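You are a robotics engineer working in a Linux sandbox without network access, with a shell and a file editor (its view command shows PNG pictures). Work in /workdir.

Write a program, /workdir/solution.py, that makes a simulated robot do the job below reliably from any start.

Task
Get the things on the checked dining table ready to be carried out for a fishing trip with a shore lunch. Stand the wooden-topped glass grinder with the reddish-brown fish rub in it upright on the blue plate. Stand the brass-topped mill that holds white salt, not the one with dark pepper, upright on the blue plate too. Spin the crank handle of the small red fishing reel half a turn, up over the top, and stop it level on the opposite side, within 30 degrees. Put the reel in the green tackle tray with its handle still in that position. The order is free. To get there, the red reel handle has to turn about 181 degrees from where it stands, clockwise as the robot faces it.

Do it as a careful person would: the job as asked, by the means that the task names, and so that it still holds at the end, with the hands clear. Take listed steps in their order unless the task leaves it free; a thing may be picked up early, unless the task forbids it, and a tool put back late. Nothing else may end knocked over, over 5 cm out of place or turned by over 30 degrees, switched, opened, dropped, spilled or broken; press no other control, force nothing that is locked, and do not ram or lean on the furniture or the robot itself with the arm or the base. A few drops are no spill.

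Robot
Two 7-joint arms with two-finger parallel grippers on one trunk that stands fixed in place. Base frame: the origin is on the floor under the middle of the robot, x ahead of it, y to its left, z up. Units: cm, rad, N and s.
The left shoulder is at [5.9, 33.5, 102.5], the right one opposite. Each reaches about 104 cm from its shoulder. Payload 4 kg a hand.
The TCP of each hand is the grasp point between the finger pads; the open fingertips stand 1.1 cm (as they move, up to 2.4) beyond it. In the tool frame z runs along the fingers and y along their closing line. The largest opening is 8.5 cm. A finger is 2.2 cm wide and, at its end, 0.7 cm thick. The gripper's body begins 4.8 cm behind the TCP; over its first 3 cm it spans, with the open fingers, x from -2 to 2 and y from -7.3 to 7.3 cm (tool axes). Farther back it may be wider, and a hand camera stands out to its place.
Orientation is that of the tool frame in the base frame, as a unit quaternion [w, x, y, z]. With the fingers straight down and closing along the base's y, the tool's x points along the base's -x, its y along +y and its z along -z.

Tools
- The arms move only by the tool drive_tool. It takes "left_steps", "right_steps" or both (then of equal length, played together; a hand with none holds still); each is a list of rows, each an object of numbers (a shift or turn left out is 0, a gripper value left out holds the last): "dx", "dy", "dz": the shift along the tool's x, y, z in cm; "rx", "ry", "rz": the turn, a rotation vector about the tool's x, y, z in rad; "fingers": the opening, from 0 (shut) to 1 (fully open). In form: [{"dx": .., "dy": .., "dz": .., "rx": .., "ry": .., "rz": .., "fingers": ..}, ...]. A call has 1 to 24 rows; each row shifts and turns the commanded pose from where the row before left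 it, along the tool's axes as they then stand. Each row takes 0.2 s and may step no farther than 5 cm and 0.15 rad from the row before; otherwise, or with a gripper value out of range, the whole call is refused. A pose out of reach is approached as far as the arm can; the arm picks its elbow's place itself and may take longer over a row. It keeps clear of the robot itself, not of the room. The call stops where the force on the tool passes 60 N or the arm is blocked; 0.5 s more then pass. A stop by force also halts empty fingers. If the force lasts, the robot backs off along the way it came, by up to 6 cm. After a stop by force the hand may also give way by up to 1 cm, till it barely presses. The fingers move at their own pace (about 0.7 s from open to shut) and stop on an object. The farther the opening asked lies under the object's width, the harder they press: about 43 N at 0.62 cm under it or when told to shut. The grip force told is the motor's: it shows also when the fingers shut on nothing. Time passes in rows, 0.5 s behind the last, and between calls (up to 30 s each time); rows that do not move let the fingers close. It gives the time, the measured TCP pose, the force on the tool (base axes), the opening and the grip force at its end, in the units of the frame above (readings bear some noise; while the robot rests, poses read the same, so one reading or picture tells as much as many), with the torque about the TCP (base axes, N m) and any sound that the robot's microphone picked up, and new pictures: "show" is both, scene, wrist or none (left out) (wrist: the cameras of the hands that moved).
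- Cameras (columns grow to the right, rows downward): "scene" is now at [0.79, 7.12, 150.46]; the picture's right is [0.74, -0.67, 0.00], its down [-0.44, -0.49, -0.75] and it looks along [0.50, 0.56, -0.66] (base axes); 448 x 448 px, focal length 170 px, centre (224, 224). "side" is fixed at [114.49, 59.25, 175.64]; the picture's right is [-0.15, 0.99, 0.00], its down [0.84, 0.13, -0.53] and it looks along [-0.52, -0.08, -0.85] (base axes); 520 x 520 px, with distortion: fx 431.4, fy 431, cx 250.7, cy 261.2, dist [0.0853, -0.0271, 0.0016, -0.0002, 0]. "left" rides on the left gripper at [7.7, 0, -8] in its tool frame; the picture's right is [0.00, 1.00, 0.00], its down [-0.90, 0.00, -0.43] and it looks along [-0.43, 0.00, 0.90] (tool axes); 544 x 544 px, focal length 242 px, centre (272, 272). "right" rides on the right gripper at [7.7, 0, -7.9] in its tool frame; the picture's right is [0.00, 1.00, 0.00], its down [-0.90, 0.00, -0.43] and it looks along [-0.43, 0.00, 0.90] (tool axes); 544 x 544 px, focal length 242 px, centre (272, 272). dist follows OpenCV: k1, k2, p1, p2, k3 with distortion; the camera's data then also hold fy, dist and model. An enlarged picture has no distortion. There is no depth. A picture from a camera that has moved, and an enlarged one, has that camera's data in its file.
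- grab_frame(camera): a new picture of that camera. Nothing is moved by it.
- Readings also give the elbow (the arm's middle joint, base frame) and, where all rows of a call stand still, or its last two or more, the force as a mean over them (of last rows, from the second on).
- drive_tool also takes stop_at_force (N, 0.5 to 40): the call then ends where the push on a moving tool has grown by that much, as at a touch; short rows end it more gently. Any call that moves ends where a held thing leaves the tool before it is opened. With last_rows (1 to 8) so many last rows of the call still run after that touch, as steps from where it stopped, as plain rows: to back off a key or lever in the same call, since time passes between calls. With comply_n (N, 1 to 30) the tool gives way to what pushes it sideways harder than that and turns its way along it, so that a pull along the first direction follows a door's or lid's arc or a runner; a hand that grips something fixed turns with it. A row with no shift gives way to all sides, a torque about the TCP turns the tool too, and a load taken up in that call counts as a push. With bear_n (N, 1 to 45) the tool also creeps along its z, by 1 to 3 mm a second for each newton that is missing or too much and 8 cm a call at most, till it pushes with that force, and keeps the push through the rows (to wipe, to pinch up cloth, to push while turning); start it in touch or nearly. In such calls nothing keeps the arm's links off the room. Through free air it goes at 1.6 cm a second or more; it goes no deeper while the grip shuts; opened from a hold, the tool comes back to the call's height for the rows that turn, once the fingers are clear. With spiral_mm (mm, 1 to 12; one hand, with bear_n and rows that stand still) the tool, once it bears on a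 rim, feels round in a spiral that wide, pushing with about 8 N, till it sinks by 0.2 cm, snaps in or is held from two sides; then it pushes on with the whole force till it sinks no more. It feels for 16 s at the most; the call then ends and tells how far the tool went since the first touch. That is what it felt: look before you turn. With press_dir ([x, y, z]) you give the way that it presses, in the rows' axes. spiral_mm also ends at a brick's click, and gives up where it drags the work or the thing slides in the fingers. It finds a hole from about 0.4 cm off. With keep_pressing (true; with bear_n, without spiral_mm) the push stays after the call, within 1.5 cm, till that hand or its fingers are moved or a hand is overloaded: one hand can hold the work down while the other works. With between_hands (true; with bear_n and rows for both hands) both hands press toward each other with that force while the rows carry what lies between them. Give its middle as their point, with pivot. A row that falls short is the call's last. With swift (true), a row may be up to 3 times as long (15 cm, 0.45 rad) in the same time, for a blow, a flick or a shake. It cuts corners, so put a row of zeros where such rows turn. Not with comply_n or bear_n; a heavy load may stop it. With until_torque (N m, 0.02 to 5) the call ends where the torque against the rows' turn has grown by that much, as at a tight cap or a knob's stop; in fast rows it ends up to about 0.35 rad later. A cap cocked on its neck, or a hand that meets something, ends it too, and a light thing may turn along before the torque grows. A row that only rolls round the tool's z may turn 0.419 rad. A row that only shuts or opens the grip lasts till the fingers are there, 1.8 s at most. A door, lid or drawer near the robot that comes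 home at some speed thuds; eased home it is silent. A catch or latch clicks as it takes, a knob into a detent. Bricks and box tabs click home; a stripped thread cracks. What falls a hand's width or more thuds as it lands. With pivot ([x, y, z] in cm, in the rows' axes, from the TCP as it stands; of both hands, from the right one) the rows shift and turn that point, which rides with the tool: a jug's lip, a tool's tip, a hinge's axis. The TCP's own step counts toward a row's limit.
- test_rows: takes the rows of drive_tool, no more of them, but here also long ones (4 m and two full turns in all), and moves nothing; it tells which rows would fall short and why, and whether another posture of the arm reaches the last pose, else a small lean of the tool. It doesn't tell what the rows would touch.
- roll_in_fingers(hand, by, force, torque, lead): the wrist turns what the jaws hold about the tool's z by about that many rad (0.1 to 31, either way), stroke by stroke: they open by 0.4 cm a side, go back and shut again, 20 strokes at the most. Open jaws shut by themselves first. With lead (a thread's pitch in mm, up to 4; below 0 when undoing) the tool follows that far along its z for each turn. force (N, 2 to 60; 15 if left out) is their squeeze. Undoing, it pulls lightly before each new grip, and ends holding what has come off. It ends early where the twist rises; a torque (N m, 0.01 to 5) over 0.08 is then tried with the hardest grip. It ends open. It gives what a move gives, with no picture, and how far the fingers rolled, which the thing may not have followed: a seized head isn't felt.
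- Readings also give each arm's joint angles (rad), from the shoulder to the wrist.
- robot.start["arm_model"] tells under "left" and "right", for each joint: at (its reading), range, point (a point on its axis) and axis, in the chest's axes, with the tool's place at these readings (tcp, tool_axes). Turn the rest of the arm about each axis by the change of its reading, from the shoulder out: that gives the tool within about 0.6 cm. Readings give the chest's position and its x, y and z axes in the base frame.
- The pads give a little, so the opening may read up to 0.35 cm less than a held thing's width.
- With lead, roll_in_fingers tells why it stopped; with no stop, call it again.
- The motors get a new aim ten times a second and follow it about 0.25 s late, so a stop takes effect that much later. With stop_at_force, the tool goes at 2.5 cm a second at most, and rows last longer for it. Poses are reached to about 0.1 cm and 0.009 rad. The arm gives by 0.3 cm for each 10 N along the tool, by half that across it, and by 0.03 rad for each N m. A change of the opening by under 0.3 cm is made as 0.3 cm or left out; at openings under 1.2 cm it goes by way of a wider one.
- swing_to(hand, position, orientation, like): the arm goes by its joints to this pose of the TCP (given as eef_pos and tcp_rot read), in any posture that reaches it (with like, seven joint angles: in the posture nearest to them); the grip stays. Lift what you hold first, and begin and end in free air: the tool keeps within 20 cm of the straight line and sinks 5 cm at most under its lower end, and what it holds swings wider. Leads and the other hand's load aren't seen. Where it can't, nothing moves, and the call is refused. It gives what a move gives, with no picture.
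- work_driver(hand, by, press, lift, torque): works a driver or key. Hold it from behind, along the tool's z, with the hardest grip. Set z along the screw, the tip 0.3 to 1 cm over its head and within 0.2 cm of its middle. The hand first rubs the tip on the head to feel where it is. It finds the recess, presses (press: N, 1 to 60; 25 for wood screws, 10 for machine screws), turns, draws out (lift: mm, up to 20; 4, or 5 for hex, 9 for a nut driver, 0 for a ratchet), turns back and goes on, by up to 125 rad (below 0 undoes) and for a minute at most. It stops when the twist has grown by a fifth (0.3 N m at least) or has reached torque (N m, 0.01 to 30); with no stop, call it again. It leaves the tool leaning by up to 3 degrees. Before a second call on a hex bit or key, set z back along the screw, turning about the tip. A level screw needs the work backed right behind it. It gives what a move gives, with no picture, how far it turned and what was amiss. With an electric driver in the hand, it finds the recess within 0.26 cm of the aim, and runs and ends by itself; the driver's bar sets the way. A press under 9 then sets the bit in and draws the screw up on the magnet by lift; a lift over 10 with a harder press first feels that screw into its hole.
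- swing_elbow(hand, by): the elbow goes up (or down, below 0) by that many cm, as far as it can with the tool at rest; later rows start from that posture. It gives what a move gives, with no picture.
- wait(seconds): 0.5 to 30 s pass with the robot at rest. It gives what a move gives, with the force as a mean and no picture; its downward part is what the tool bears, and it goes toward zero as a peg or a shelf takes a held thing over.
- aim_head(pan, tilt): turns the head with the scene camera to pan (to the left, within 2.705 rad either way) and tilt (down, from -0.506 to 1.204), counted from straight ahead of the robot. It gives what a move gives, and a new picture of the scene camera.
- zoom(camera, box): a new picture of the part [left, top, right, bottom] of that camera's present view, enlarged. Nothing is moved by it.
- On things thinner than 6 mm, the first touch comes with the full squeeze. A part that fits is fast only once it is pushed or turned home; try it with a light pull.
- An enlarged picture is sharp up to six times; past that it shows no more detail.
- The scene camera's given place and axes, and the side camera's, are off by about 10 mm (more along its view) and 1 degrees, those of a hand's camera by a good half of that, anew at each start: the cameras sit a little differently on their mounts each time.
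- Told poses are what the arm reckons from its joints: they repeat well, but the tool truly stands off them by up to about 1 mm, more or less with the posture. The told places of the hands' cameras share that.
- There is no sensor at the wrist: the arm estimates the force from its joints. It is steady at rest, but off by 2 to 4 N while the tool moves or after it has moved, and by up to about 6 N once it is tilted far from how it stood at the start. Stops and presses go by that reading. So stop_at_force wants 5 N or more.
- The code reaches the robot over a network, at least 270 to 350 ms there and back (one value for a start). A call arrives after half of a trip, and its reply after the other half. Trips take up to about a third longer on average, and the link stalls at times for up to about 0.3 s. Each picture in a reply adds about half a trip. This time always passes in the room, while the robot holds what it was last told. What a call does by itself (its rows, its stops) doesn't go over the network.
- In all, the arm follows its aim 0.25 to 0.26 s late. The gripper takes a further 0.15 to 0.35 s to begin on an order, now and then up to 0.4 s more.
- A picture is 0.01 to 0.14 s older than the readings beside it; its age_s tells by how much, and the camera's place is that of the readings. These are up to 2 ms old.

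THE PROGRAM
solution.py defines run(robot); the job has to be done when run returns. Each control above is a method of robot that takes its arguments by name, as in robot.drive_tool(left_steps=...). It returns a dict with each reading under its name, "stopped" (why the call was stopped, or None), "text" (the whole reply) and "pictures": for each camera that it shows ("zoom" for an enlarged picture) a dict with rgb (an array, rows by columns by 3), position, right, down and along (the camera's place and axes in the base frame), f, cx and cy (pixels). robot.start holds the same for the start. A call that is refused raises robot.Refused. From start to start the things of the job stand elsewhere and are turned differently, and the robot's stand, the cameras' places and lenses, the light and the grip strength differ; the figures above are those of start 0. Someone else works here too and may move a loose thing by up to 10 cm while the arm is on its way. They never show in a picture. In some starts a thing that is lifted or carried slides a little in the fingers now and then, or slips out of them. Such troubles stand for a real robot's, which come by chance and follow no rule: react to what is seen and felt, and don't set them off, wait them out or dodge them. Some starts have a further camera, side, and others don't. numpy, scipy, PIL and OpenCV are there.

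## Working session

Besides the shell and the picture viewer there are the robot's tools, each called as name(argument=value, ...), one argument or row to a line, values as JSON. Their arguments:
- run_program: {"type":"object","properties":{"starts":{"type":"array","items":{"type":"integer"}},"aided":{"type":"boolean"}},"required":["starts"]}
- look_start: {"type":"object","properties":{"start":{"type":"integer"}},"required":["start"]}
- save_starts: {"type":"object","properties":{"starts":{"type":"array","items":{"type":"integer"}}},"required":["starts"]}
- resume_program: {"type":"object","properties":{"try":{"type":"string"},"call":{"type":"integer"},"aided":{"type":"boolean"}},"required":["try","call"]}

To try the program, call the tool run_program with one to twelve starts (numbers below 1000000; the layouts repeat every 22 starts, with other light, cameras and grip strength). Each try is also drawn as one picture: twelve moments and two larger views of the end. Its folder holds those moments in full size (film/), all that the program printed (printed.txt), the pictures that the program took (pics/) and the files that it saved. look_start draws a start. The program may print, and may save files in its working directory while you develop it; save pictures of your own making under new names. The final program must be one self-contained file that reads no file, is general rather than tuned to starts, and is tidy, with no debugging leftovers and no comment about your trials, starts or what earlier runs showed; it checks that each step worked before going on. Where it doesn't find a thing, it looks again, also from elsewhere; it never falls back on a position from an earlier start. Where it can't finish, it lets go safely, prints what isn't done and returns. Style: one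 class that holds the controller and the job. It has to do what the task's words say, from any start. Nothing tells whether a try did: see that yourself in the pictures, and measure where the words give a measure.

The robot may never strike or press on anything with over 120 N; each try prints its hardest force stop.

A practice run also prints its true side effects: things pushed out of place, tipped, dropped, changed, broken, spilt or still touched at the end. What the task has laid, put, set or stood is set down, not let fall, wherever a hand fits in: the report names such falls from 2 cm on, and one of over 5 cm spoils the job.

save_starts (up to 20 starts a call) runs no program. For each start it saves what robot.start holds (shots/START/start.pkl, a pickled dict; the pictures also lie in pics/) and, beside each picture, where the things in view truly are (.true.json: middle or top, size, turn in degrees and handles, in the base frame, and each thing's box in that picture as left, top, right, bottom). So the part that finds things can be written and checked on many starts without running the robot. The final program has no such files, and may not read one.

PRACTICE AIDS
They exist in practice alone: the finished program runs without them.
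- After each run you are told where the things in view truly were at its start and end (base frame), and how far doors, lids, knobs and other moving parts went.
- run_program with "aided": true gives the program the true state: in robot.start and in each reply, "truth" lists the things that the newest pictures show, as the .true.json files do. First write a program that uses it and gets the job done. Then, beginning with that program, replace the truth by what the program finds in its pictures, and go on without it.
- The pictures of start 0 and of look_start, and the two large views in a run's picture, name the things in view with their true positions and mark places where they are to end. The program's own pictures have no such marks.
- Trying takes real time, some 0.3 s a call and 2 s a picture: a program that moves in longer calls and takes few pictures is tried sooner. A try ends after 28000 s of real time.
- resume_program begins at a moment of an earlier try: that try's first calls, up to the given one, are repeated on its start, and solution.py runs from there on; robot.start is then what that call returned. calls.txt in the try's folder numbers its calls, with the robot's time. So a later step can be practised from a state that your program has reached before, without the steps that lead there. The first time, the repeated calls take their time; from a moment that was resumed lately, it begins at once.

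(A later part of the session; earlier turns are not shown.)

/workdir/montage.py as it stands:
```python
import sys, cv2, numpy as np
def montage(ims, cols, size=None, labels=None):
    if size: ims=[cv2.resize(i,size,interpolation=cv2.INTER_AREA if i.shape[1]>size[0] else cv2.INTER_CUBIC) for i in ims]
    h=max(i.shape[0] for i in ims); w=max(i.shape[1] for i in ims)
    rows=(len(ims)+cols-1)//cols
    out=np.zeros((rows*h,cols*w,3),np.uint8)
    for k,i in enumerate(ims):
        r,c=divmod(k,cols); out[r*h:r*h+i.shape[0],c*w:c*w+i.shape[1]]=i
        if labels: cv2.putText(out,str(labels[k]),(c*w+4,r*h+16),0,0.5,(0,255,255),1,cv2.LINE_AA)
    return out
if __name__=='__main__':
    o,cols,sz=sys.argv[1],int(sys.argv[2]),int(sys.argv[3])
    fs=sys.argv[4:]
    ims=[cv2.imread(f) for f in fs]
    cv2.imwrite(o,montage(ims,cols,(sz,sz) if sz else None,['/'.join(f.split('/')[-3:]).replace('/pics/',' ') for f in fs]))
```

View /workdir/v/a.png

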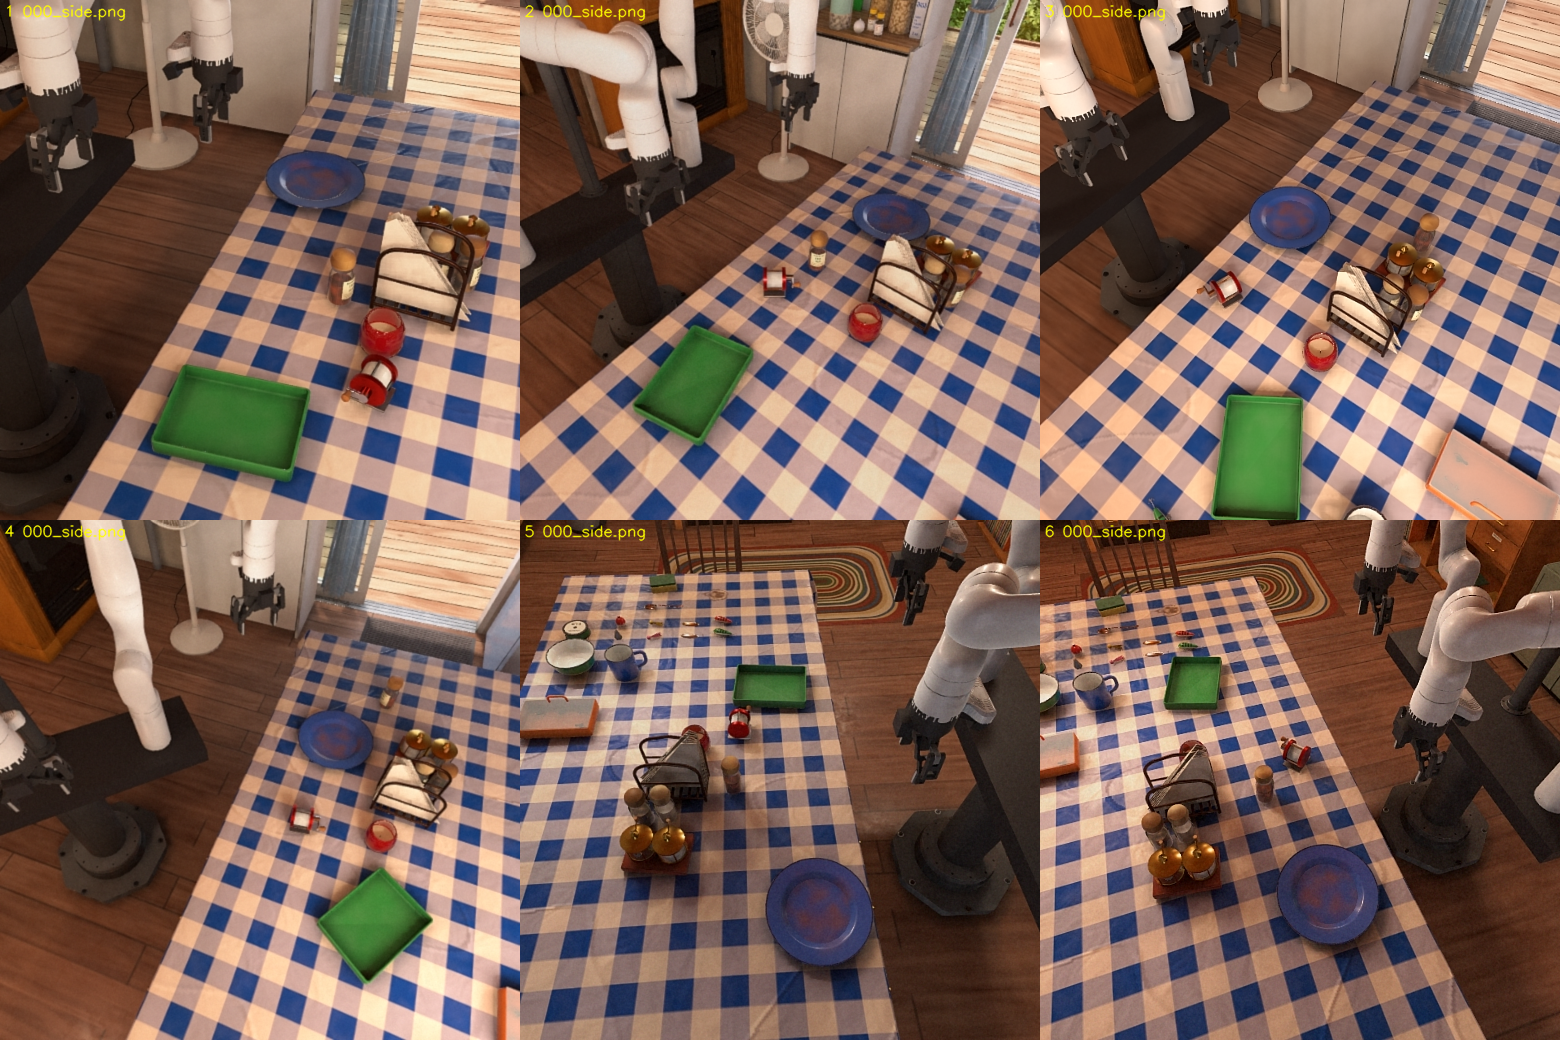

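View /workdir/v/b.png

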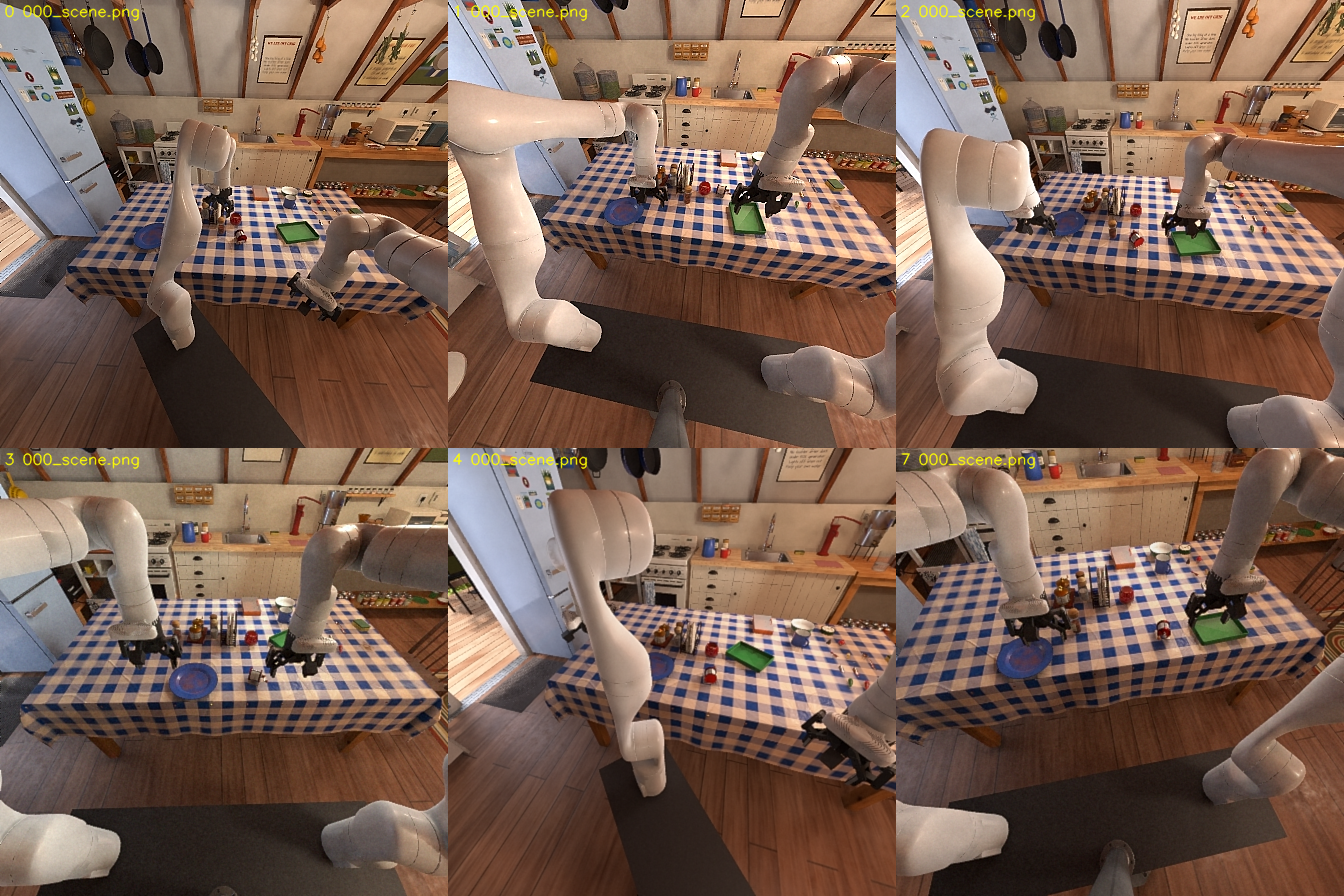

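```bash
cd /workdir; cat > base_dev.py <<'E'
import numpy as np, cv2, pickle, time
from scipy.spatial.transform import Rotation as Rot

def quat_to_mat(q): return Rot.from_quat([q[1],q[2],q[3],q[0]]).as_matrix()
def mat_to_quat(R):
    x,y,z,w=Rot.from_matrix(R).as_quat(); return [float(w),float(x),float(y),float(z)]
def tool_frame(heading,tilt,roll=0.0):
    """fingers lean by tilt toward heading, camera on the upper side"""
    h=np.array([np.cos(heading),np.sin(heading),0]); up=np.array([0,0,1.])
    z=np.sin(tilt)*h-np.cos(tilt)*up
    x=np.cos(tilt)*h+np.sin(tilt)*up
    R=np.column_stack([x,np.cross(z,x),z])
    return R@Rot.from_rotvec([0,0,roll]).as_matrix()
def project(pic,P):
    d=np.asarray(P,float)-pic['position']
    z=d@pic['along']
    return np.stack([pic['cx']+pic['f']*(d@pic['right'])/z,pic['cy']+pic['f']*(d@pic['down'])/z],-1)
class Dev:
    def __init__(s,robot):
        s.r=robot; s.last=robot.start; s.truth={}; s.note(robot.start); s.n=0
    def note(s,rep):
        if 'left_eef_pos' in rep: s.last=rep
        for t in rep.get('truth',[]) or []: s.truth[t['name']]=t
        return rep
    def pose(s,h): return np.array(s.last[h+'_eef_pos']),quat_to_mat(s.last[h+'_tcp_rot'])
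    def rows(s,h,way,step=4.0,turn=0.13):
        p,R=s.pose(h); rows=[]
        for p1,R1 in way:
            p1=np.asarray(p1,float)
            rv=Rot.from_matrix(R.T@R1).as_rotvec()
            n=max(1,int(np.ceil(max(np.linalg.norm(p1-p)/step,np.linalg.norm(rv)/turn))))
            d=(p1-p)/n; dr=rv/n
            for i in range(n):
                l=R.T@d
                rows.append(dict(dx=l[0],dy=l[1],dz=l[2],rx=dr[0],ry=dr[1],rz=dr[2]))
                R=R@Rot.from_rotvec(dr).as_matrix()
            p=p1
        return [{k:float(v) for k,v in r.items()} for r in rows]
    def path(s,h,way,step=4.0,turn=0.13,fingers=None,**kw):
        rows=s.rows(h,way,step,turn)
        if fingers is not None: rows[0]['fingers']=fingers
        for i in range(0,len(rows),24):
            rep=s.note(s.r.drive_tool(**{h+'_steps':rows[i:i+24]},**kw))
            if rep['stopped']: print('stopped',rep['stopped']); break
        return rep
    def move(s,h,p,R=None,**kw):
        if R is None: R=s.pose(h)[1]
        return s.path(h,[(p,R)],**kw)
    def grip(s,h,f,**kw):
        return s.note(s.r.drive_tool(**{h+'_steps':[{'fingers':float(f)}]},**kw))
    def swing(s,h,p,R,like=None):
        kw={} if like is None else {'like':[float(v) for v in like]}
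        return s.note(s.r.swing_to(hand=h,position=[float(v) for v in p],orientation=mat_to_quat(R),**kw))
    def frame(s,cam):
        return s.note(s.r.grab_frame(camera=cam))['pictures'][cam]
    def zoom_at(s,cam,pic,P,half):
        u,v=project(pic,P); z=(np.asarray(P)-pic['position'])@pic['along']; r=half*pic['f']/z
        W=pic['rgb'].shape[0]
        u=np.clip(u,r,W-r); v=np.clip(v,r,W-r)
        return s.note(s.r.zoom(camera=cam,box=[int(u-r),int(v-r),int(u+r),int(v+r)]))['pictures']['zoom']
    def save(s,name,pic):
        pickle.dump((pic,s.truth),open(name+'.pkl','wb')); cv2.imwrite(name+'.png',pic['rgb'][:,:,::-1])
E
cat base_dev.py > solution.py; cat >> solution.py <<'E'
def run(robot):
    d=Dev(robot)
    print(robot.start['truth'])
    reel=np.array(d.truth['casting reel']['centre']); mill=np.array(d.truth['brass salt mill']['centre']); gr=np.array(d.truth['spice grinder']['centre'])
    t=time.time()
    rep=d.swing('right',reel+[-8,-3,16],tool_frame(0.4,0.45),like=[0.3,0.5,0,1.4,0,1.0,0]); print(rep['text'],time.time()-t)
    pic=d.frame('right'); d.save('r1',pic); z=d.zoom_at('right',pic,reel,8); d.save('r1z',z); print({k:v for k,v in z.items() if k!='rgb'},z['rgb'].shape,time.time()-t)
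    rep=d.move('right',reel+[-14,-5,4],tool_frame(0.4,1.2)); print(rep['text'])
    pic=d.frame('right'); d.save('r2',pic); d.save('r2z',d.zoom_at('right',pic,reel,8))
    rep=d.move('right',[50,-25,105],tool_frame(0.0,0.5))
    rep=d.swing('left',mill+[-16,0,12],tool_frame(0,1.05),like=[0,0.5,0,1.4,0,1.0,0]); print(rep['text'])
    pic=d.frame('left'); d.save('m1',pic); d.save('m1z',d.zoom_at('left',pic,mill,9))
    rep=d.move('left',mill+[-22,0,5],tool_frame(0,1.4)); print(rep['text'])
    pic=d.frame('left'); d.save('m2',pic); d.save('m2z',d.zoom_at('left',pic,mill,9))
    rep=d.move('left',gr+[-16,5,12],tool_frame(-0.3,1.1)); print(rep['text'])
    pic=d.frame('left'); d.save('g1',pic); d.save('g1z',d.zoom_at('left',pic,gr,9))
    rep=robot.wait(seconds=30); print(rep['text'])
    pic=d.frame('scene'); d.save('s1',pic); d.save('s1z',d.zoom_at('scene',pic,[80,0,76],50))
    print(d.truth['red reel handle'])
    print(robot.test_rows(left_steps=[{'dz':80}])['text'])
E
```

```text
(no output)
```

run_program(
  starts=[2],
  aided=true,
)

```text
start 2: the program ran to its end; ended at 66 s after 20 calls; force stops 0; side effects: none; picture: runs/003_start2/film.png
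truly, at the start (base frame, cm): spice grinder middle [74.1, 14.5, 81.8], turned -21.0 degrees; enamel plate middle [81.1, 44.6, 77.1], turned 179.0 degrees; brass salt mill middle [98.8, 34.3, 82.7], turned -8.0 degrees; red reel handle middle [74.0, 3.0, 80.0], turned to 88.9 degrees (shut 0.0, open 360.0); casting reel middle [70.0, 0.9, 79.3], turned 128.0 degrees; sorting tray middle [73.5, -30.7, 77.5], turned -78.0 degrees
truly, at the end (base frame, cm): spice grinder middle [74.1, 14.5, 81.8], turned -21.0 degrees; enamel plate middle [81.1, 44.6, 77.1], turned 179.0 degrees; brass salt mill middle [98.8, 34.3, 82.7], turned -8.0 degrees; red reel handle middle [74.0, 3.0, 80.0], turned to 88.9 degrees (shut 0.0, open 360.0); casting reel middle [70.0, 0.9, 79.3], turned 128.0 degrees; sorting tray middle [73.5, -30.7, 77.5], turned -78.0 degrees; pack of napkins middle [100.3, 15.6, 87.4], turned -3.0 degrees; pack of napkins middle [100.3, 13.7, 87.4], turned -3.0 degrees; candle glass middle [95.0, 2.6, 79.6], turned 0.0 degrees; napkin holder middle [99.3, 15.5, 84.5], turned -3.0 degrees
truly, parts that move: red reel handle turns from 0 (shut) to 360 (open) degrees: 88.9 at the start, 88.9 to 88.9 on the way, 88.9 at the end
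 -1.258, 0.049]
left_elbow: [41.9, 36.29, 124.21]
right_eef_pos: [50.05, -25.0, 105.0]
right_tcp_rot: [0.0, 0.969, 0.002, 0.248]
right_force: [-1.9, -1.6, -1.7]
right_moment: [-0.03, -0.43, -0.08]
right_finger_gap: 8.51
right_grip_force: 0.1
right_joint angles: [0.874, 0.019, 0.63, 1.96, 0.168, 0.684, -0.347]
right_elbow: [7.3, -32.5, 144.5]
left joints allow a turn about the tool's z of: [5.236, -5.236]
chest position: [0.0, 0.0, 102.49]
chest axes: [[1.0, 0.0, 0.0], [0.0, 1.0, 0.0], [0.0, 0.0, 1.0]]
head pan, tilt: [0.11, 0.737]
time: 32.6
left_eef_pos: [58.01, 19.57, 93.73]
left_tcp_rot: [0.079, 0.841, -0.131, 0.519]
left_force: [-2.4, -0.8, 0.0]
left_moment: [-0.21, -0.37, 0.15]
left_finger_gap: 8.51
left_grip_force: 0.1
left_joint angles: [0.068, 0.545, -0.164, 2.452, 0.061, -0.949, 0.087]
left_elbow: [27.71, 32.1, 138.5]
right_eef_pos: [50.05, -25.01, 104.99]
right_tcp_rot: [0.0, 0.969, 0.002, 0.248]
right_force: [-2.2, -1.5, -1.2]
right_moment: [-0.01, -0.47, -0.02]
right_finger_gap: 8.51
right_grip_force: 0.0
right_joint angles: [0.874, 0.019, 0.63, 1.96, 0.168, 0.684, -0.347]
right_elbow: [7.3, -32.5, 144.5]
left joints allow a turn about the tool's z of: [5.061, -5.411]
chest position: [0.0, 0.0, 102.49]
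chest axes: [[1.0, 0.0, 0.0], [0.0, 1.0, 0.0], [0.0, 0.0, 1.0]]
head pan, tilt: [0.11, 0.737]
time: 64.5
left_eef_pos: [58.0, 19.65, 93.72]
left_tcp_rot: [0.079, 0.841, -0.131, 0.519]
left_force: [-2.3, -1.0, 0.2]
left_mean force: [-2.27, -0.97, 0.19]
left_moment: [-0.21, -0.39, 0.15]
left_finger_gap: 8.51
left_grip_force: 0.1
left_joint angles: [0.065, 0.545, -0.164, 2.454, 0.065, -0.949, 0.087]
left_elbow: [27.71, 32.19, 138.5]
right_eef_pos: [50.06, -25.01, 105.0]
right_tcp_rot: [0.0, 0.969, 0.002, 0.248]
right_force: [-2.1, -1.4, -1.3]
right_mean force: [-2.16, -1.5, -1.25]
right_moment: [-0.03, -0.45, -0.04]
right_finger_gap: 8.51
right_grip_force: 0.1
right_joint angles: [0.874, 0.019, 0.63, 1.96, 0.168, 0.684, -0.347]
right_elbow: [7.3, -32.5, 144.5]
chest position: [0.0, 0.0, 102.49]
chest axes: [[1.0, 0.0, 0.0], [0.0, 1.0, 0.0], [0.0, 0.0, 1.0]]
head pan, tilt: [0.11, 0.737]
{'name': 'red reel handle', 'centre': [74.0, 3.0, 80.0], 'handles': [[76.2, 2.7, 79.9]], 'moves': 'turns', 'axis': [-0.78, -0.62, 0.0], 'pivot': [72.2, 2.7, 80.0], 'now': 88.9, 'shut_open': [0.0, 360.0]}
left hand would fall short: row 1 (row 1: joint 4 at its end (1 is at the shoulder); short by 29.3 cm and 0.0 rad; no clear posture reaches the last pose from here)
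```

```bash
cd /workdir; ls runs/003_start2 runs/003_start2/*/ | head -60; head -60 runs/003_start2/printed.txt | cut -c1-400 | grep -v "chest\|moment"; cat runs/003_start2/calls.txt | cut -c1-150; R=runs/003_start2; python3 montage.py v/a.png 3 520 $R/{r1,r1z,r2z,m1,m1z,m2z,g1,g1z,s1z}.png
```

```text
runs/003_start2:
calls.txt
film
film.png
g1.pkl
g1.png
g1z.pkl
g1z.png
m1.pkl
m1.png
m1z.pkl
m1z.png
m2.pkl
m2.png
m2z.pkl
m2z.png
pics
printed.txt
r1.pkl
r1.png
r1z.pkl
r1z.png
r2.pkl
r2.png
r2z.pkl
r2z.png
s1.pkl
s1.png
s1z.pkl
s1z.png
solution.py

runs/003_start2/film/:
00_0s.png
01_9s.png
02_9s.png
03_15s.png
04_26s.png
05_26s.png
06_33s.png
07_33s.png
08_65s.png
09_65s.png
10_65s.png
11_66s.png

runs/003_start2/pics/:
000_left.json
000_left.png
000_right.json
000_right.png
000_scene.json
000_scene.png
000_side.json
000_side.png
003_right.json
003_right.png
004_zoom.json
004_zoom.png
006_right.json
[{'name': 'spice grinder', 'centre': [74.1, 14.5, 81.8], 'size': [4.8, 4.8, 11.7], 'yaw': -21.0, 'tilt': 0, 'foot_top_z': [76.0, 87.7]}, {'name': 'enamel plate', 'centre': [81.1, 44.6, 77.1], 'size': [23.0, 23.0, 2.2], 'yaw': 179.0, 'tilt': 0, 'foot_top_z': [76.0, 78.2]}, {'name': 'brass salt mill', 'centre': [98.8, 34.3, 82.7], 'size': [7.0, 7.0, 9.5], 'yaw': -8.0, 'tilt': 0, 'foot_top_z': [78.0,
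time: 9.0
left_eef_pos: [49.58, 38.45, 100.57]
left_tcp_rot: [0.001, 0.0, 1.0, 0.0]
left_force: [0.0, 0.3, -0.5]
left_finger_gap: 8.51
left_grip_force: 0.1
left_joint angles: [0.579, 0.49, 1.087, 1.593, -0.445, 1.326, -2.574]
left_elbow: [23.5, 22.61, 139.31]
right_eef_pos: [61.99, -2.06, 95.24]
right_tcp_rot: [-0.046, 0.956, 0.192, 0.217]
right_force: [-3.4, -1.5, 0.2]
right_finger_gap: 8.51
right_grip_force: 0.2
right_joint angles: [0.403, 0.586, -0.204, 1.475, 0.283, 0.66, -0.337]
right_elbow: [27.58, -24.4, 137.62]
head pan, tilt: [0.11, 0.737] 11.241483926773071
{'position': array([ 65.3 ,  -0.8 , 105.81]), 'right': array([ 0.3872, -0.9219, -0.0059]), 'down': array([-0.9219, -0.3872, -0.0042]), 'along': array([ 0.0016,  0.0071, -1.    ]), 'f': 899.7, 'cx': 260.8, 'cy': 439.7, 'age_s': 0.013} (544, 544, 3) 13.490839004516602
time: 13.7
left_eef_pos: [49.58, 38.45, 100.57]
left_tcp_rot: [0.001, 0.0, 1.0, 0.0]
left_force: [0.1, 0.1, -0.9]
left_finger_gap: 8.51
left_grip_force: 0.1
left_joint angles: [0.579, 0.49, 1.087, 1.593, -0.445, 1.326, -2.574]
left_elbow: [23.5, 22.61, 139.31]
right_eef_pos: [56.06, -4.21, 83.26]
right_tcp_rot: [-0.111, 0.807, 0.167, 0.555]
right_force: [-3.1, -2.4, -0.3]
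right_finger_gap: 8.51
right_grip_force: 0.0
right_joint angles: [1.112, 1.115, 0.634, 2.354, -0.119, -1.286, -0.625]
right_elbow: [23.41, 0.7, 120.6]
right joints allow a turn about the tool's z of: [5.061, -3.142]
head pan, tilt: [0.11, 0.737]
time: 26.2
left_eef_pos: [82.83, 34.31, 94.65]
left_tcp_rot: [-0.001, 0.866, 0.0, 0.501]
left_force: [-1.7, -1.0, 0.0]
left_finger_gap: 8.51
left_grip_force: 0.0
left_joint angles: [-0.056, 0.754, -0.045, 1.646, 0.01, -0.305, 0.03]
left_elbow: [34.7, 35.19, 133.21]
right_eef_pos: [50.06, -25.01, 104.99]
right_tcp_rot: [0.0, 0.969, 0.002, 0.248]
right_force: [-1.8, -1.6, -1.5]
right_finger_gap: 8.51
right_grip_force: 0.1
right_joint angles: [0.874, 0.019, 0.63, 1.96, 0.168, 0.684, -0.347]
right_elbow: [7.3, -32.5, 144.5]
1 9.0 s swing_to
2 9.4 s grab_frame
3 9.9 s zoom
4 13.7 s drive_tool
5 14.0 s grab_frame
6 14.5 s zoom
7 17.7 s drive_tool
8 26.2 s swing_to
9 26.6 s grab_frame
10 27.1 s zoom
11 29.2 s drive_tool
12 29.6 s grab_frame
13 30.1 s zoom
14 32.6 s drive_tool
15 33.0 s grab_frame
16 33.5 s zoom
17 64.5 s wait
18 64.9 s grab_frame
19 65.4 s zoom
20 65.9 s test_rows
```

View /workdir/v/a.png

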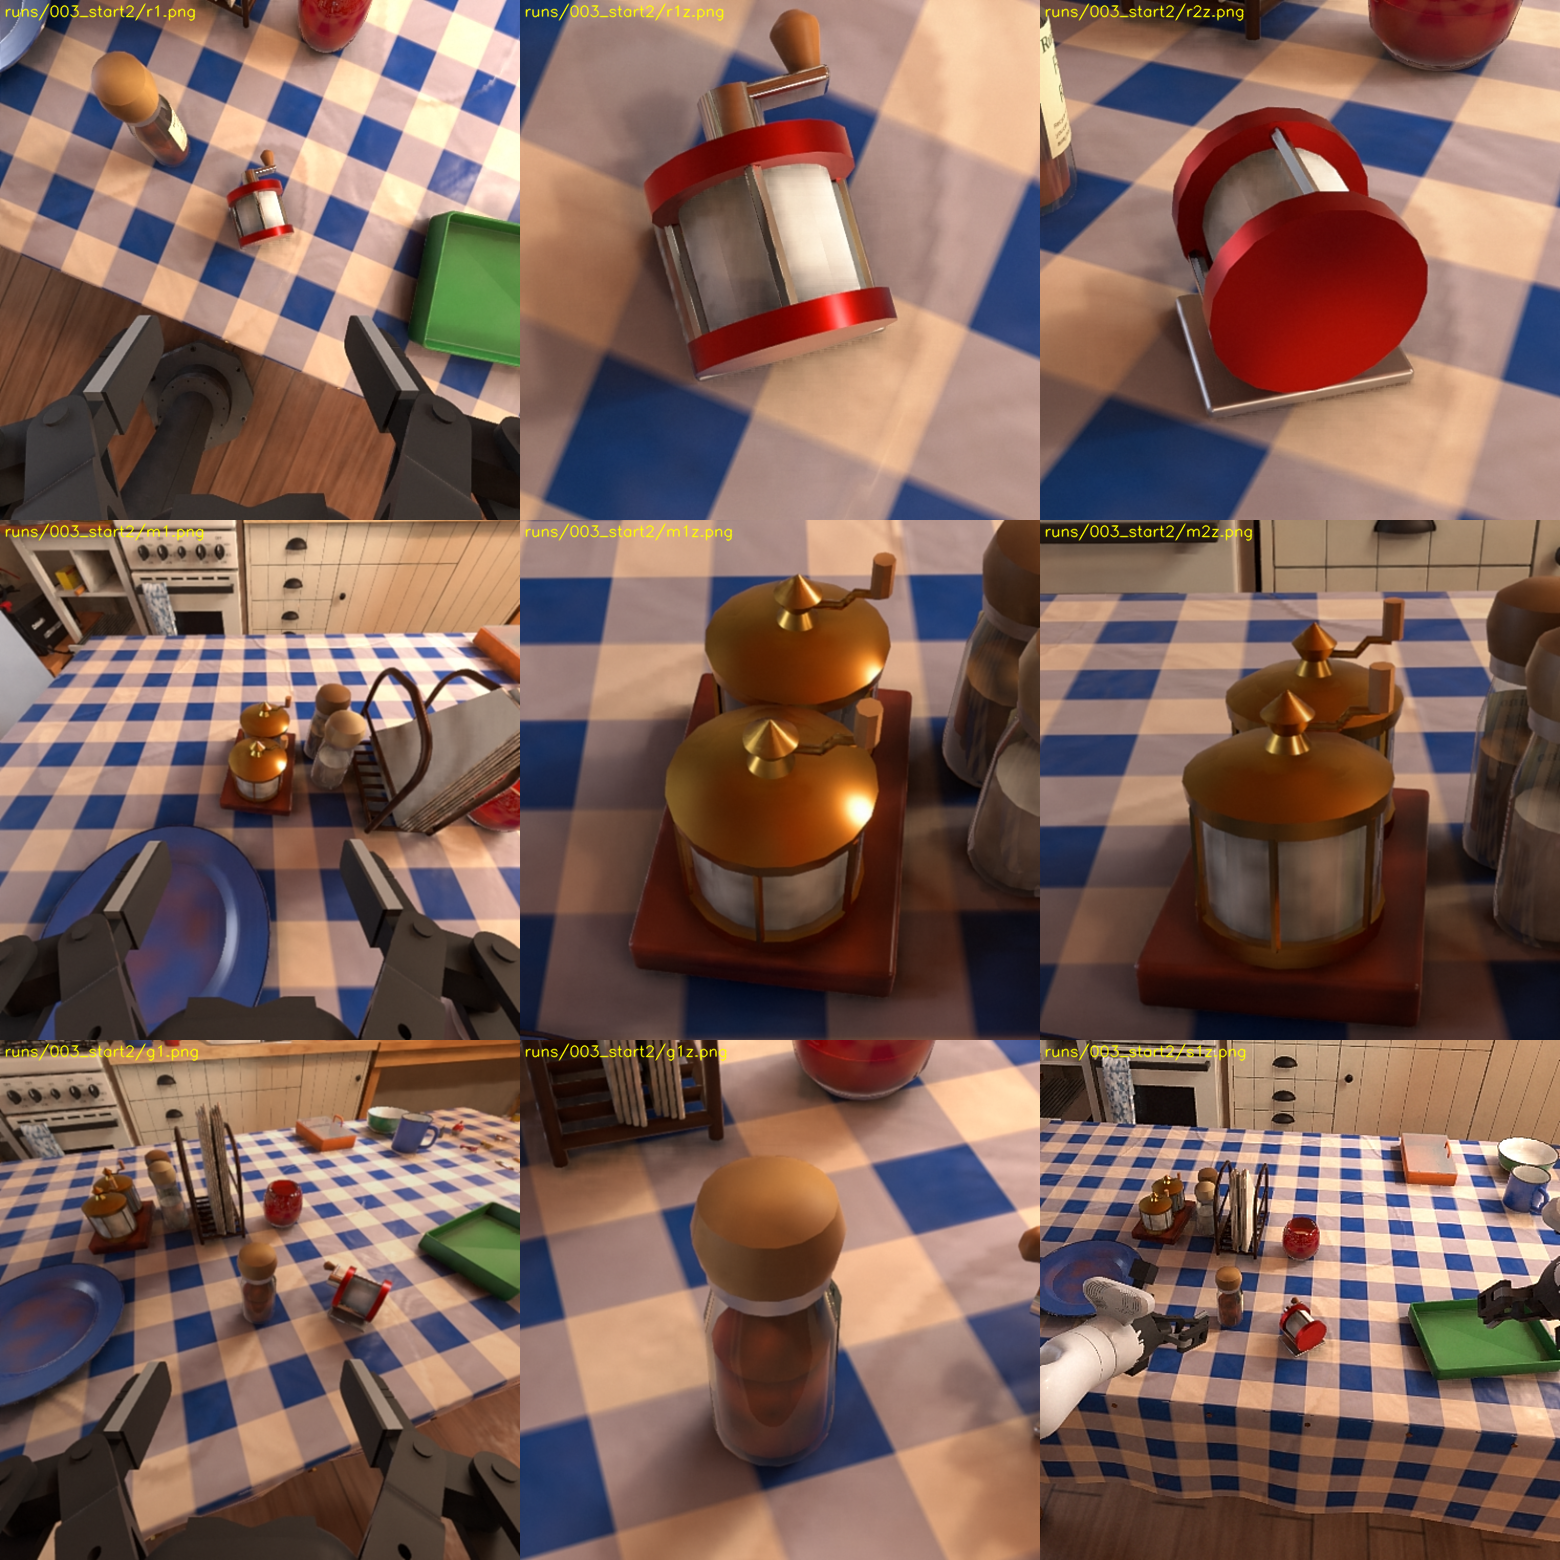

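```bash
cd /workdir; cat base_dev.py > solution.py; cat >> solution.py <<'E'
def run(robot):
    d=Dev(robot); h='right'
    def state(tag):
        pic=d.frame(h); t=d.truth['casting reel']; k=d.truth['red reel handle']
        print(tag,t['centre'],t['yaw'],t['tilt'],k['now'],'gap',d.last[h+'_finger_gap'],d.last[h+'_grip_force'],d.last[h+'_force'],np.round(d.pose(h)[0],2))
        return pic
    t=d.truth['casting reel']; c=np.array(t['centre']); yaw=np.radians(t['yaw'])
    X=np.array([np.cos(yaw),np.sin(yaw),0]); Y=np.array([-np.sin(yaw),np.cos(yaw),0]); Z=np.array([0,0,1.])
    A=np.array([c[0],c[1],80.0])-6.6*Y
    R0=np.column_stack([-Y,np.cross(-Z,-Y),-Z])
    def knob(th): return A+2.3*(-np.cos(th)*X+np.sin(th)*Z)
    def pose(th,lean,back=1.2):
        R=Rot.from_rotvec(Y*lean).as_matrix()@R0
        return knob(th)-back*R[:,2],R
    d.swing(h,c+[-3,0,16],tool_frame(0.,0.45),like=[0.3,0.5,0,1.4,0,1.0,0])
    d.move(h,*pose(0,0,8),fingers=0.4)
    d.save('a0',state('above'))
    d.move(h,*pose(0,0)); d.save('a1',state('at'))
    d.grip(h,0.12); d.save('a2',state('grip'))
    d.path(h,[pose(np.radians(a),0) for a in range(5,31,5)]); d.save('a3',state('translate 30'))
    d.path(h,[pose(np.radians(a),0) for a in range(25,-1,-5)]); state('back')
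    d.grip(h,0.4); state('open')
    for k in range(3):
        th=np.radians(60*k); 
        d.move(h,*pose(th,np.radians(-30))); state('at')
        d.grip(h,0.12); state('grip')
        d.path(h,[pose(th+np.radians(a),np.radians(a-30)) for a in range(5,61,5)]); d.save('b%d'%k,state('stroke'))
        d.grip(h,0.4); state('open')
    d.move(h,*pose(np.pi,0,10)); d.save('a4',state('up'))
E
```

```text
(no output)
```

run_program(
  starts=[18],
  aided=true,
)

```text
start 18: the program ran to its end; ended at 60 s after 39 calls; force stops 0; side effects: none; picture: runs/004_start18/film.png
truly, at the start (base frame, cm): spice grinder middle [77.0, 29.3, 81.8], turned 39.0 degrees; enamel plate middle [66.9, 52.8, 77.1], turned -171.0 degrees; brass salt mill middle [98.8, 33.0, 82.7], turned -8.0 degrees; red reel handle middle [64.6, -2.7, 80.0], turned to 88.9 degrees (shut 0.0, open 360.0); casting reel middle [60.1, -2.0, 79.3], turned 92.0 degrees; sorting tray middle [88.0, -41.9, 77.5], turned 120.0 degrees
truly, at the end (base frame, cm): spice grinder middle [77.0, 29.3, 81.8], turned 39.0 degrees; enamel plate middle [66.9, 52.8, 77.1], turned -171.0 degrees; brass salt mill middle [98.8, 33.0, 82.7], turned -8.0 degrees; red reel handle middle [64.3, -1.1, 80.4], turned to 239.1 degrees (shut 0.0, open 360.0); casting reel middle [60.1, -2.4, 79.3], turned 98.0 degrees; sorting tray middle [88.0, -41.9, 77.5], turned 120.0 degrees; candle glass middle [95.0, 1.2, 79.6], turned 0.0 degrees; pack of napkins middle [100.3, 12.3, 87.4], turned -3.0 degrees; pack of napkins middle [100.3, 14.2, 87.4], turned -3.0 degrees; napkin holder middle [99.3, 14.1, 84.5], turned -3.0 degrees; salt grinder middle [101.2, 22.3, 81.8], turned 20.0 degrees
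truly, parts that move: red reel handle turns from 0 (shut) to 360 (open) degrees: 88.9 at the start, 88.7 to 239.1 on the way, 239.1 at the end
above [60.1, -2.0, 79.3] 92.0 0 88.9 gap 3.39 0.0 [0.3, -0.3, 1.2] [66.9  -4.05 88.07]
at [60.1, -2.0, 79.3] 92.0 0 88.9 gap 3.39 0.1 [0.2, -1.2, 1.2] [66.76 -4.12 81.15]
grip [60.1, -2.0, 79.3] 92.0 0 88.7 gap 1.44 17.5 [0.5, -0.8, 0.5] [66.75 -4.14 81.2 ]
translate 30 [60.1, -1.8, 79.7] 94.0 7 90.4 gap 1.44 17.6 [0.5, -0.7, -1.2] [66.72 -3.73 82.29]
back [60.2, -2.0, 79.4] 93.0 0 91.2 gap 1.44 17.6 [-0.5, -0.3, 4.4] [66.84 -4.03 81.29]
open [60.1, -2.0, 79.3] 93.0 0 90.5 gap 3.36 0.1 [1.1, -0.3, 2.6] [66.78 -4.05 81.13]
at [60.1, -2.0, 79.3] 93.0 0 90.5 gap 3.36 0.0 [1.2, 1.1, 2.5] [66.82 -4.65 81.12]
grip [60.1, -2.0, 79.3] 93.0 0 90.4 gap 1.44 17.5 [0.8, 0.9, 2.4] [66.8  -4.68 81.11]
stroke [60.0, -1.9, 79.3] 93.0 0 136.7 gap 1.44 18.0 [1.5, -0.9, 1.6] [66.64 -2.8  82.93]
open [60.0, -1.9, 79.3] 93.0 0 136.5 gap 3.36 0.1 [0.4, -2.0, 0.3] [66.62 -2.86 82.84]
at [60.0, -1.9, 79.3] 93.0 0 136.5 gap 3.36 0.1 [-0.1, 0.5, 3.4] [66.8  -3.54 83.1 ]
grip [60.0, -1.8, 79.3] 95.0 0 138.6 gap 1.44 17.6 [0.6, 1.1, 2.1] [66.8  -3.5  83.01]
stroke [60.1, -1.8, 79.3] 95.0 0 182.0 gap 1.44 17.6 [2.8, -0.7, 4.1] [66.65 -0.78 83.76]
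open [60.1, -1.8, 79.3] 95.0 0 182.1 gap 3.36 0.1 [0.6, 0.0, 0.4] [66.54 -0.8  83.46]
at [60.1, -1.8, 79.3] 95.0 0 182.1 gap 3.36 0.0 [0.4, -0.3, 1.4] [66.75 -1.24 82.98]
grip [60.1, -1.7, 79.3] 97.0 0 182.4 gap 1.44 17.7 [0.9, -0.6, 1.3] [66.74 -1.26 83.02]
stroke [60.1, -2.3, 79.4] 98.0 0 238.1 gap 1.44 18.0 [2.9, -0.2, 3.7] [66.4   0.73 81.86]
open [60.1, -2.4, 79.3] 98.0 0 239.1 gap 3.43 0.0 [0.4, -1.3, -0.6] [66.45  0.64 81.72]
up [60.1, -2.4, 79.3] 98.0 0 239.1 gap 3.43 0.0 [1.7, 0.1, 1.1] [66.56  0.57 89.96]
```

```bash
cd /workdir; cat base_dev.py > solution.py; cat >> solution.py <<'E'
def run(robot):
    d=Dev(robot); h='right'
    t=d.truth['casting reel']; c=np.array(t['centre']); yaw=np.radians(t['yaw'])
    X=np.array([np.cos(yaw),np.sin(yaw),0]); Y=np.array([-np.sin(yaw),np.cos(yaw),0]); Z=np.array([0,0,1.])
    A=np.array([c[0],c[1],90.0])-6.6*Y
    R0=np.column_stack([-Y,np.cross(-Z,-Y),-Z])
    def knob(th): return A+2.3*(-np.cos(th)*X+np.sin(th)*Z)
    def pose(th,lean,back=1.2):
        R=Rot.from_rotvec(Y*lean).as_matrix()@R0
        return knob(th)-back*R[:,2],R
    def err(tag,P):
        p,R=d.pose(h); print(tag,d.last['time'],np.round(p-P[0],2),np.round(Rot.from_matrix(R@P[1].T).as_rotvec(),3),d.last[h+'_joint angles'],d.last[h+'_force'],d.last['stopped'])
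    d.swing(h,c+[-3,0,16],tool_frame(0.,0.45),like=[0.3,0.5,0,1.4,0,1.0,0])
    P=pose(0,0); d.move(h,*P,fingers=0.4); err('above',P)
    for k in range(3):
        th=np.radians(60*k); 
        P=pose(th,np.radians(-30)); d.move(h,*P); err('at',P)
        d.grip(h,0.12); err('grip',P)
        W=[pose(th+np.radians(a),np.radians(a-30)) for a in range(5,61,5)]
        r=d.path(h,W); err('stroke',W[-1])
        if k==0: print(r['text'])
        d.note(robot.wait(seconds=1)); err('wait',W[-1])
        d.grip(h,0.4); err('open',W[-1])
    p,R=d.pose(h)
    for i in range(6):
        d.note(robot.drive_tool(right_steps=[{'dx':0.05}])); err('tiny',(p,R))
    for i in range(3):
        P=(p+[-15*(i%2),10*(i%2),10*(i%2)],R)
        d.move(h,*P); err('far',P); d.note(robot.drive_tool(right_steps=[{'dx':0}])); err('zero',P); d.note(robot.wait(seconds=1)); err('wait',P)
    for f in (1,0.5,0.3,0.2,0.15,0.1,0):
        d.grip(h,f); print(f,d.last[h+'_finger_gap'],d.last[h+'_grip_force'],d.last['time'])
E
```

```text
(no output)
```

run_program(
  starts=[18],
  aided=true,
)

```text
start 18: the program ran to its end; ended at 74 s after 39 calls; force stops 0; side effects: none; picture: runs/005_start18/film.png
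truly, at the start (base frame, cm): spice grinder middle [77.0, 29.3, 81.8], turned 39.0 degrees; enamel plate middle [66.9, 52.8, 77.1], turned -171.0 degrees; brass salt mill middle [98.8, 33.0, 82.7], turned -8.0 degrees; red reel handle middle [64.6, -2.7, 80.0], turned to 88.9 degrees (shut 0.0, open 360.0); casting reel middle [60.1, -2.0, 79.3], turned 92.0 degrees; sorting tray middle [88.0, -41.9, 77.5], turned 120.0 degrees
truly, at the end (base frame, cm): spice grinder middle [77.0, 29.3, 81.8], turned 39.0 degrees; enamel plate middle [66.9, 52.8, 77.1], turned -171.0 degrees; brass salt mill middle [98.8, 33.0, 82.7], turned -8.0 degrees; red reel handle middle [64.6, -2.7, 80.0], turned to 88.9 degrees (shut 0.0, open 360.0); casting reel middle [60.1, -2.0, 79.3], turned 92.0 degrees; sorting tray middle [88.0, -41.9, 77.5], turned 120.0 degrees; candle glass middle [95.0, 1.2, 79.6], turned 0.0 degrees; pack of napkins middle [100.3, 12.3, 87.4], turned -3.0 degrees; pack of napkins middle [100.3, 14.2, 87.4], turned -3.0 degrees; napkin holder middle [99.3, 14.1, 84.5], turned -3.0 degrees; salt grinder middle [101.2, 22.3, 81.8], turned 20.0 degrees
truly, parts that move: red reel handle turns from 0 (shut) to 360 (open) degrees: 88.9 at the start, 88.9 to 88.9 on the way, 88.9 at the end
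[ 0.04  0.04 -0.06] [0.    0.004 0.005] [0.248, 0.915, -0.024, 0.93, -0.525, 1.225, -0.059] [0.7, 0.5, 2.3] None
grip 36.2 [ 0.05  0.04 -0.04] [0.    0.004 0.005] [0.248, 0.915, -0.024, 0.929, -0.525, 1.225, -0.059] [0.5, 0.6, 2.4] None
stroke 39.0 [-0.08 -0.67  1.03] [0.405 0.006 0.001] [0.557, 1.269, 0.298, 0.04, -0.182, 1.883, -0.478] [0.0, -1.0, 0.0] None
wait 40.8 [-0.09 -0.69  1.03] [0.407 0.006 0.001] [0.557, 1.269, 0.297, 0.04, -0.182, 1.883, -0.478] [-0.1, -1.0, 0.1] None
open 42.7 [-0.09 -0.68  1.03] [0.407 0.006 0.001] [0.557, 1.269, 0.297, 0.04, -0.182, 1.883, -0.478] [-0.1, -0.9, 0.1] None
tiny 43.7 [0. 0. 0.] [0. 0. 0.] [0.557, 1.269, 0.297, 0.04, -0.182, 1.883, -0.478] [-0.1, -0.9, 0.1] None
tiny 44.8 [ 0.03 -0.09  0.  ] [-0.002 -0.    -0.   ] [0.557, 1.265, 0.297, 0.049, -0.182, 1.88, -0.476] [0.3, -0.5, 0.7] None
tiny 45.9 [ 0.09 -0.06 -0.05] [0. 0. 0.] [0.555, 1.272, 0.297, 0.035, -0.182, 1.885, -0.478] [0.3, 0.3, 1.2] None
tiny 47.1 [ 0.09 -0.05 -0.03] [0. 0. 0.] [0.555, 1.272, 0.297, 0.035, -0.182, 1.885, -0.478] [0.3, 0.3, 1.3] None
tiny 48.3 [ 0.15 -0.07 -0.06] [ 0.    -0.002  0.   ] [0.553, 1.276, 0.297, 0.024, -0.183, 1.888, -0.478] [0.7, 0.0, 0.3] None
tiny 49.5 [ 0.16 -0.05 -0.04] [ 0.    -0.002  0.   ] [0.553, 1.276, 0.297, 0.024, -0.183, 1.888, -0.478] [0.7, 0.0, 0.3] None
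far 50.7 [ 0.03 -0.07  0.06] [0. 0. 0.] [0.553, 1.274, 0.297, 0.024, -0.183, 1.892, -0.478] [0.4, 0.2, -0.4] None
zero 51.9 [ 0.04 -0.08  0.04] [0. 0. 0.] [0.553, 1.274, 0.297, 0.024, -0.183, 1.892, -0.478] [0.5, 0.2, -0.5] None
wait 53.8 [ 0.03 -0.08  0.05] [0. 0. 0.] [0.553, 1.274, 0.297, 0.024, -0.183, 1.892, -0.478] [0.5, 0.1, -0.5] None
far 55.8 [0.16 0.12 0.08] [0. 0. 0.] [0.853, 0.967, 0.271, 0.396, -0.131, 1.861, -0.689] [1.2, -0.6, -0.8] None
zero 56.9 [0.18 0.12 0.03] [-0.     0.004 -0.   ] [0.852, 0.97, 0.269, 0.393, -0.133, 1.862, -0.689] [0.8, -1.0, 1.7] None
wait 58.7 [0.18 0.12 0.04] [-0.     0.004 -0.   ] [0.852, 0.969, 0.269, 0.393, -0.133, 1.862, -0.689] [0.9, -1.0, 1.7] None
far 60.8 [-0.08  0.01  0.09] [0.002 0.    0.   ] [0.564, 1.241, 0.257, 0.106, -0.141, 1.843, -0.473] [-0.4, -0.5, 0.9] None
zero 61.8 [-0.08 -0.03  0.04] [0. 0. 0.] [0.564, 1.239, 0.258, 0.112, -0.14, 1.841, -0.475] [0.3, -0.3, 1.4] None
wait 63.7 [-0.08 -0.02  0.04] [0. 0. 0.] [0.564, 1.239, 0.258, 0.112, -0.14, 1.841, -0.475] [0.3, -0.3, 1.3] None
1 8.47 0.1 65.5
0.5 4.23 0.1 67.2
0.3 2.55 0.0 68.4
0.2 1.65 0.1 69.8
0.15 1.23 0.0 71.4
0.1 0.91 0.0 72.6
0 0.0 28.3 74.1
```

```bash
cd /workdir; head -8 runs/005_start18/printed.txt | cut -c1-200; grep -n "allow\|short" runs/005_start18/printed.txt; python3 - <<'E'
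import pickle,numpy as np
for s in range(0,40):
    d=pickle.load(open(f'shots/{s}/start.pkl','rb'))
    P=d['pictures']
    print(s,[(c,P[c]['rgb'].shape[0],P[c]['f'],P[c]['cx'],'dist' in P[c]) for c in P], np.round(P['scene']['position'],1))
    if s>12: break
E
python3 montage.py v/a.png 4 390 runs/004_start18/{a0,a1,a2,a3,b0,b1,b2,a4}.png
```

```text
above 11.9 [-0.06 -0.02  0.02] [-0.004  0.002 -0.001] [0.499, 1.025, 0.206, 0.618, -0.173, 1.513, -0.347] [0.2, 0.6, 1.3] None
at 13.9 [ 0.07 -0.   -0.02] [ 0.    -0.004  0.003] [0.173, 0.909, -0.072, 1.009, -0.503, 1.171, 0.01] [-0.2, 0.9, 2.6] None
grip 15.5 [ 0.07  0.01 -0.04] [ 0.    -0.004  0.003] [0.175, 0.909, -0.072, 1.009, -0.501, 1.171, 0.009] [-0.2, 1.1, 2.6] None
stroke 18.7 [-0.17 -0.85 -0.28] [ 0.293  0.007 -0.004] [0.555, 1.269, 0.356, 0.037, -0.136, 1.941, -0.442] [0.5, -0.7, 0.5] None
time: 18.7
left_eef_pos: [51.44, 35.85, 104.75]
left_tcp_rot: [0.0, 0.0, 1.0, 0.0]
left_force: [0.5, -0.6, 1.0]
22:right hand out of reach, approached as far as the arm can: row 10 (row 10: joint 4 at its end (1 is at the shoulder); short by 0.3 cm and 0.07 rad)
23:right joints allow a turn about the tool's z of: [2.618, -3.491]
0 [('scene', 448, 170.5, 224.0, False), ('right', 544, 241.5, 272.0, False), ('left', 544, 241.5, 272.0, False), ('side', 520, 431.4, 250.7, True)] [  0.8   7.1 150.5]
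1 [('scene', 448, 170.4, 224.0, False), ('right', 544, 241.5, 272.0, False), ('left', 544, 241.5, 272.0, False), ('side', 520, 708.7, 250.7, True)] [  2.8   1.4 148.9]
2 [('scene', 448, 178.9, 224.0, False), ('right', 544, 241.5, 272.0, False), ('left', 544, 241.5, 272.0, False), ('side', 520, 421.5, 250.7, True)] [  3.8   1.  150.3]
3 [('scene', 448, 199.5, 224.0, False), ('right', 544, 241.5, 272.0, False), ('left', 544, 241.5, 272.0, False), ('side', 520, 438.0, 250.7, True)] [  3.4  -0.4 149.5]
4 [('scene', 448, 203.5, 224.0, False), ('right', 544, 241.5, 272.0, False), ('left', 544, 241.5, 272.0, False), ('side', 520, 392.9, 250.7, True)] [ -0.8   8.2 150.2]
5 [('scene', 448, 214.2, 224.0, False), ('right', 544, 241.5, 272.0, False), ('left', 544, 241.5, 272.0, False), ('side', 520, 415.6, 250.7, True)] [  3.7   1.4 150.1]
6 [('scene', 448, 200.5, 224.0, False), ('right', 544, 241.5, 272.0, False), ('left', 544, 241.5, 272.0, False), ('side', 520, 412.9, 250.7, True)] [  3.5   0.8 149.8]
7 [('scene', 448, 223.3, 224.0, False), ('right', 544, 241.5, 272.0, False), ('left', 544, 241.5, 272.0, False), ('side', 520, 534.6, 250.7, True)] [  2.3  -1.5 148.3]
8 [('scene', 448, 185.6, 224.0, False), ('right', 544, 241.5, 272.0, False), ('left', 544, 241.5, 272.0, False), ('side', 520, 447.8, 250.7, True)] [4.000e+00 1.000e-01 1.504e+02]
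9 [('scene', 448, 189.7, 224.0, False), ('right', 544, 241.5, 272.0, False), ('left', 544, 241.5, 272.0, False), ('side', 520, 517.6, 250.7, True)] [  3.7   1.4 150.1]
10 [('scene', 448, 172.5, 224.0, False), ('right', 544, 241.5, 272.0, False), ('left', 544, 241.5, 272.0, False), ('side', 520, 482.7, 250.7, True)] [  2.4   0.8 148.3]
11 [('scene', 448, 220.6, 224.0, False), ('right', 544, 241.5, 272.0, False), ('left', 544, 241.5, 272.0, False), ('side', 520, 409.0, 250.7, True)] [  4.1   1.2 150.9]
12 [('scene', 448, 175.4, 224.0, False), ('right', 544, 241.5, 272.0, False), ('left', 544, 241.5, 272.0, False), ('side', 520, 470.1, 250.7, True)] [  3.    1.7 149.1]
13 [('scene', 448, 198.6, 224.0, False), ('right', 544, 241.5, 272.0, False), ('left', 544, 241.5, 272.0, False), ('side', 520, 475.8, 250.7, True)] [  3.4   0.7 149.6]
```

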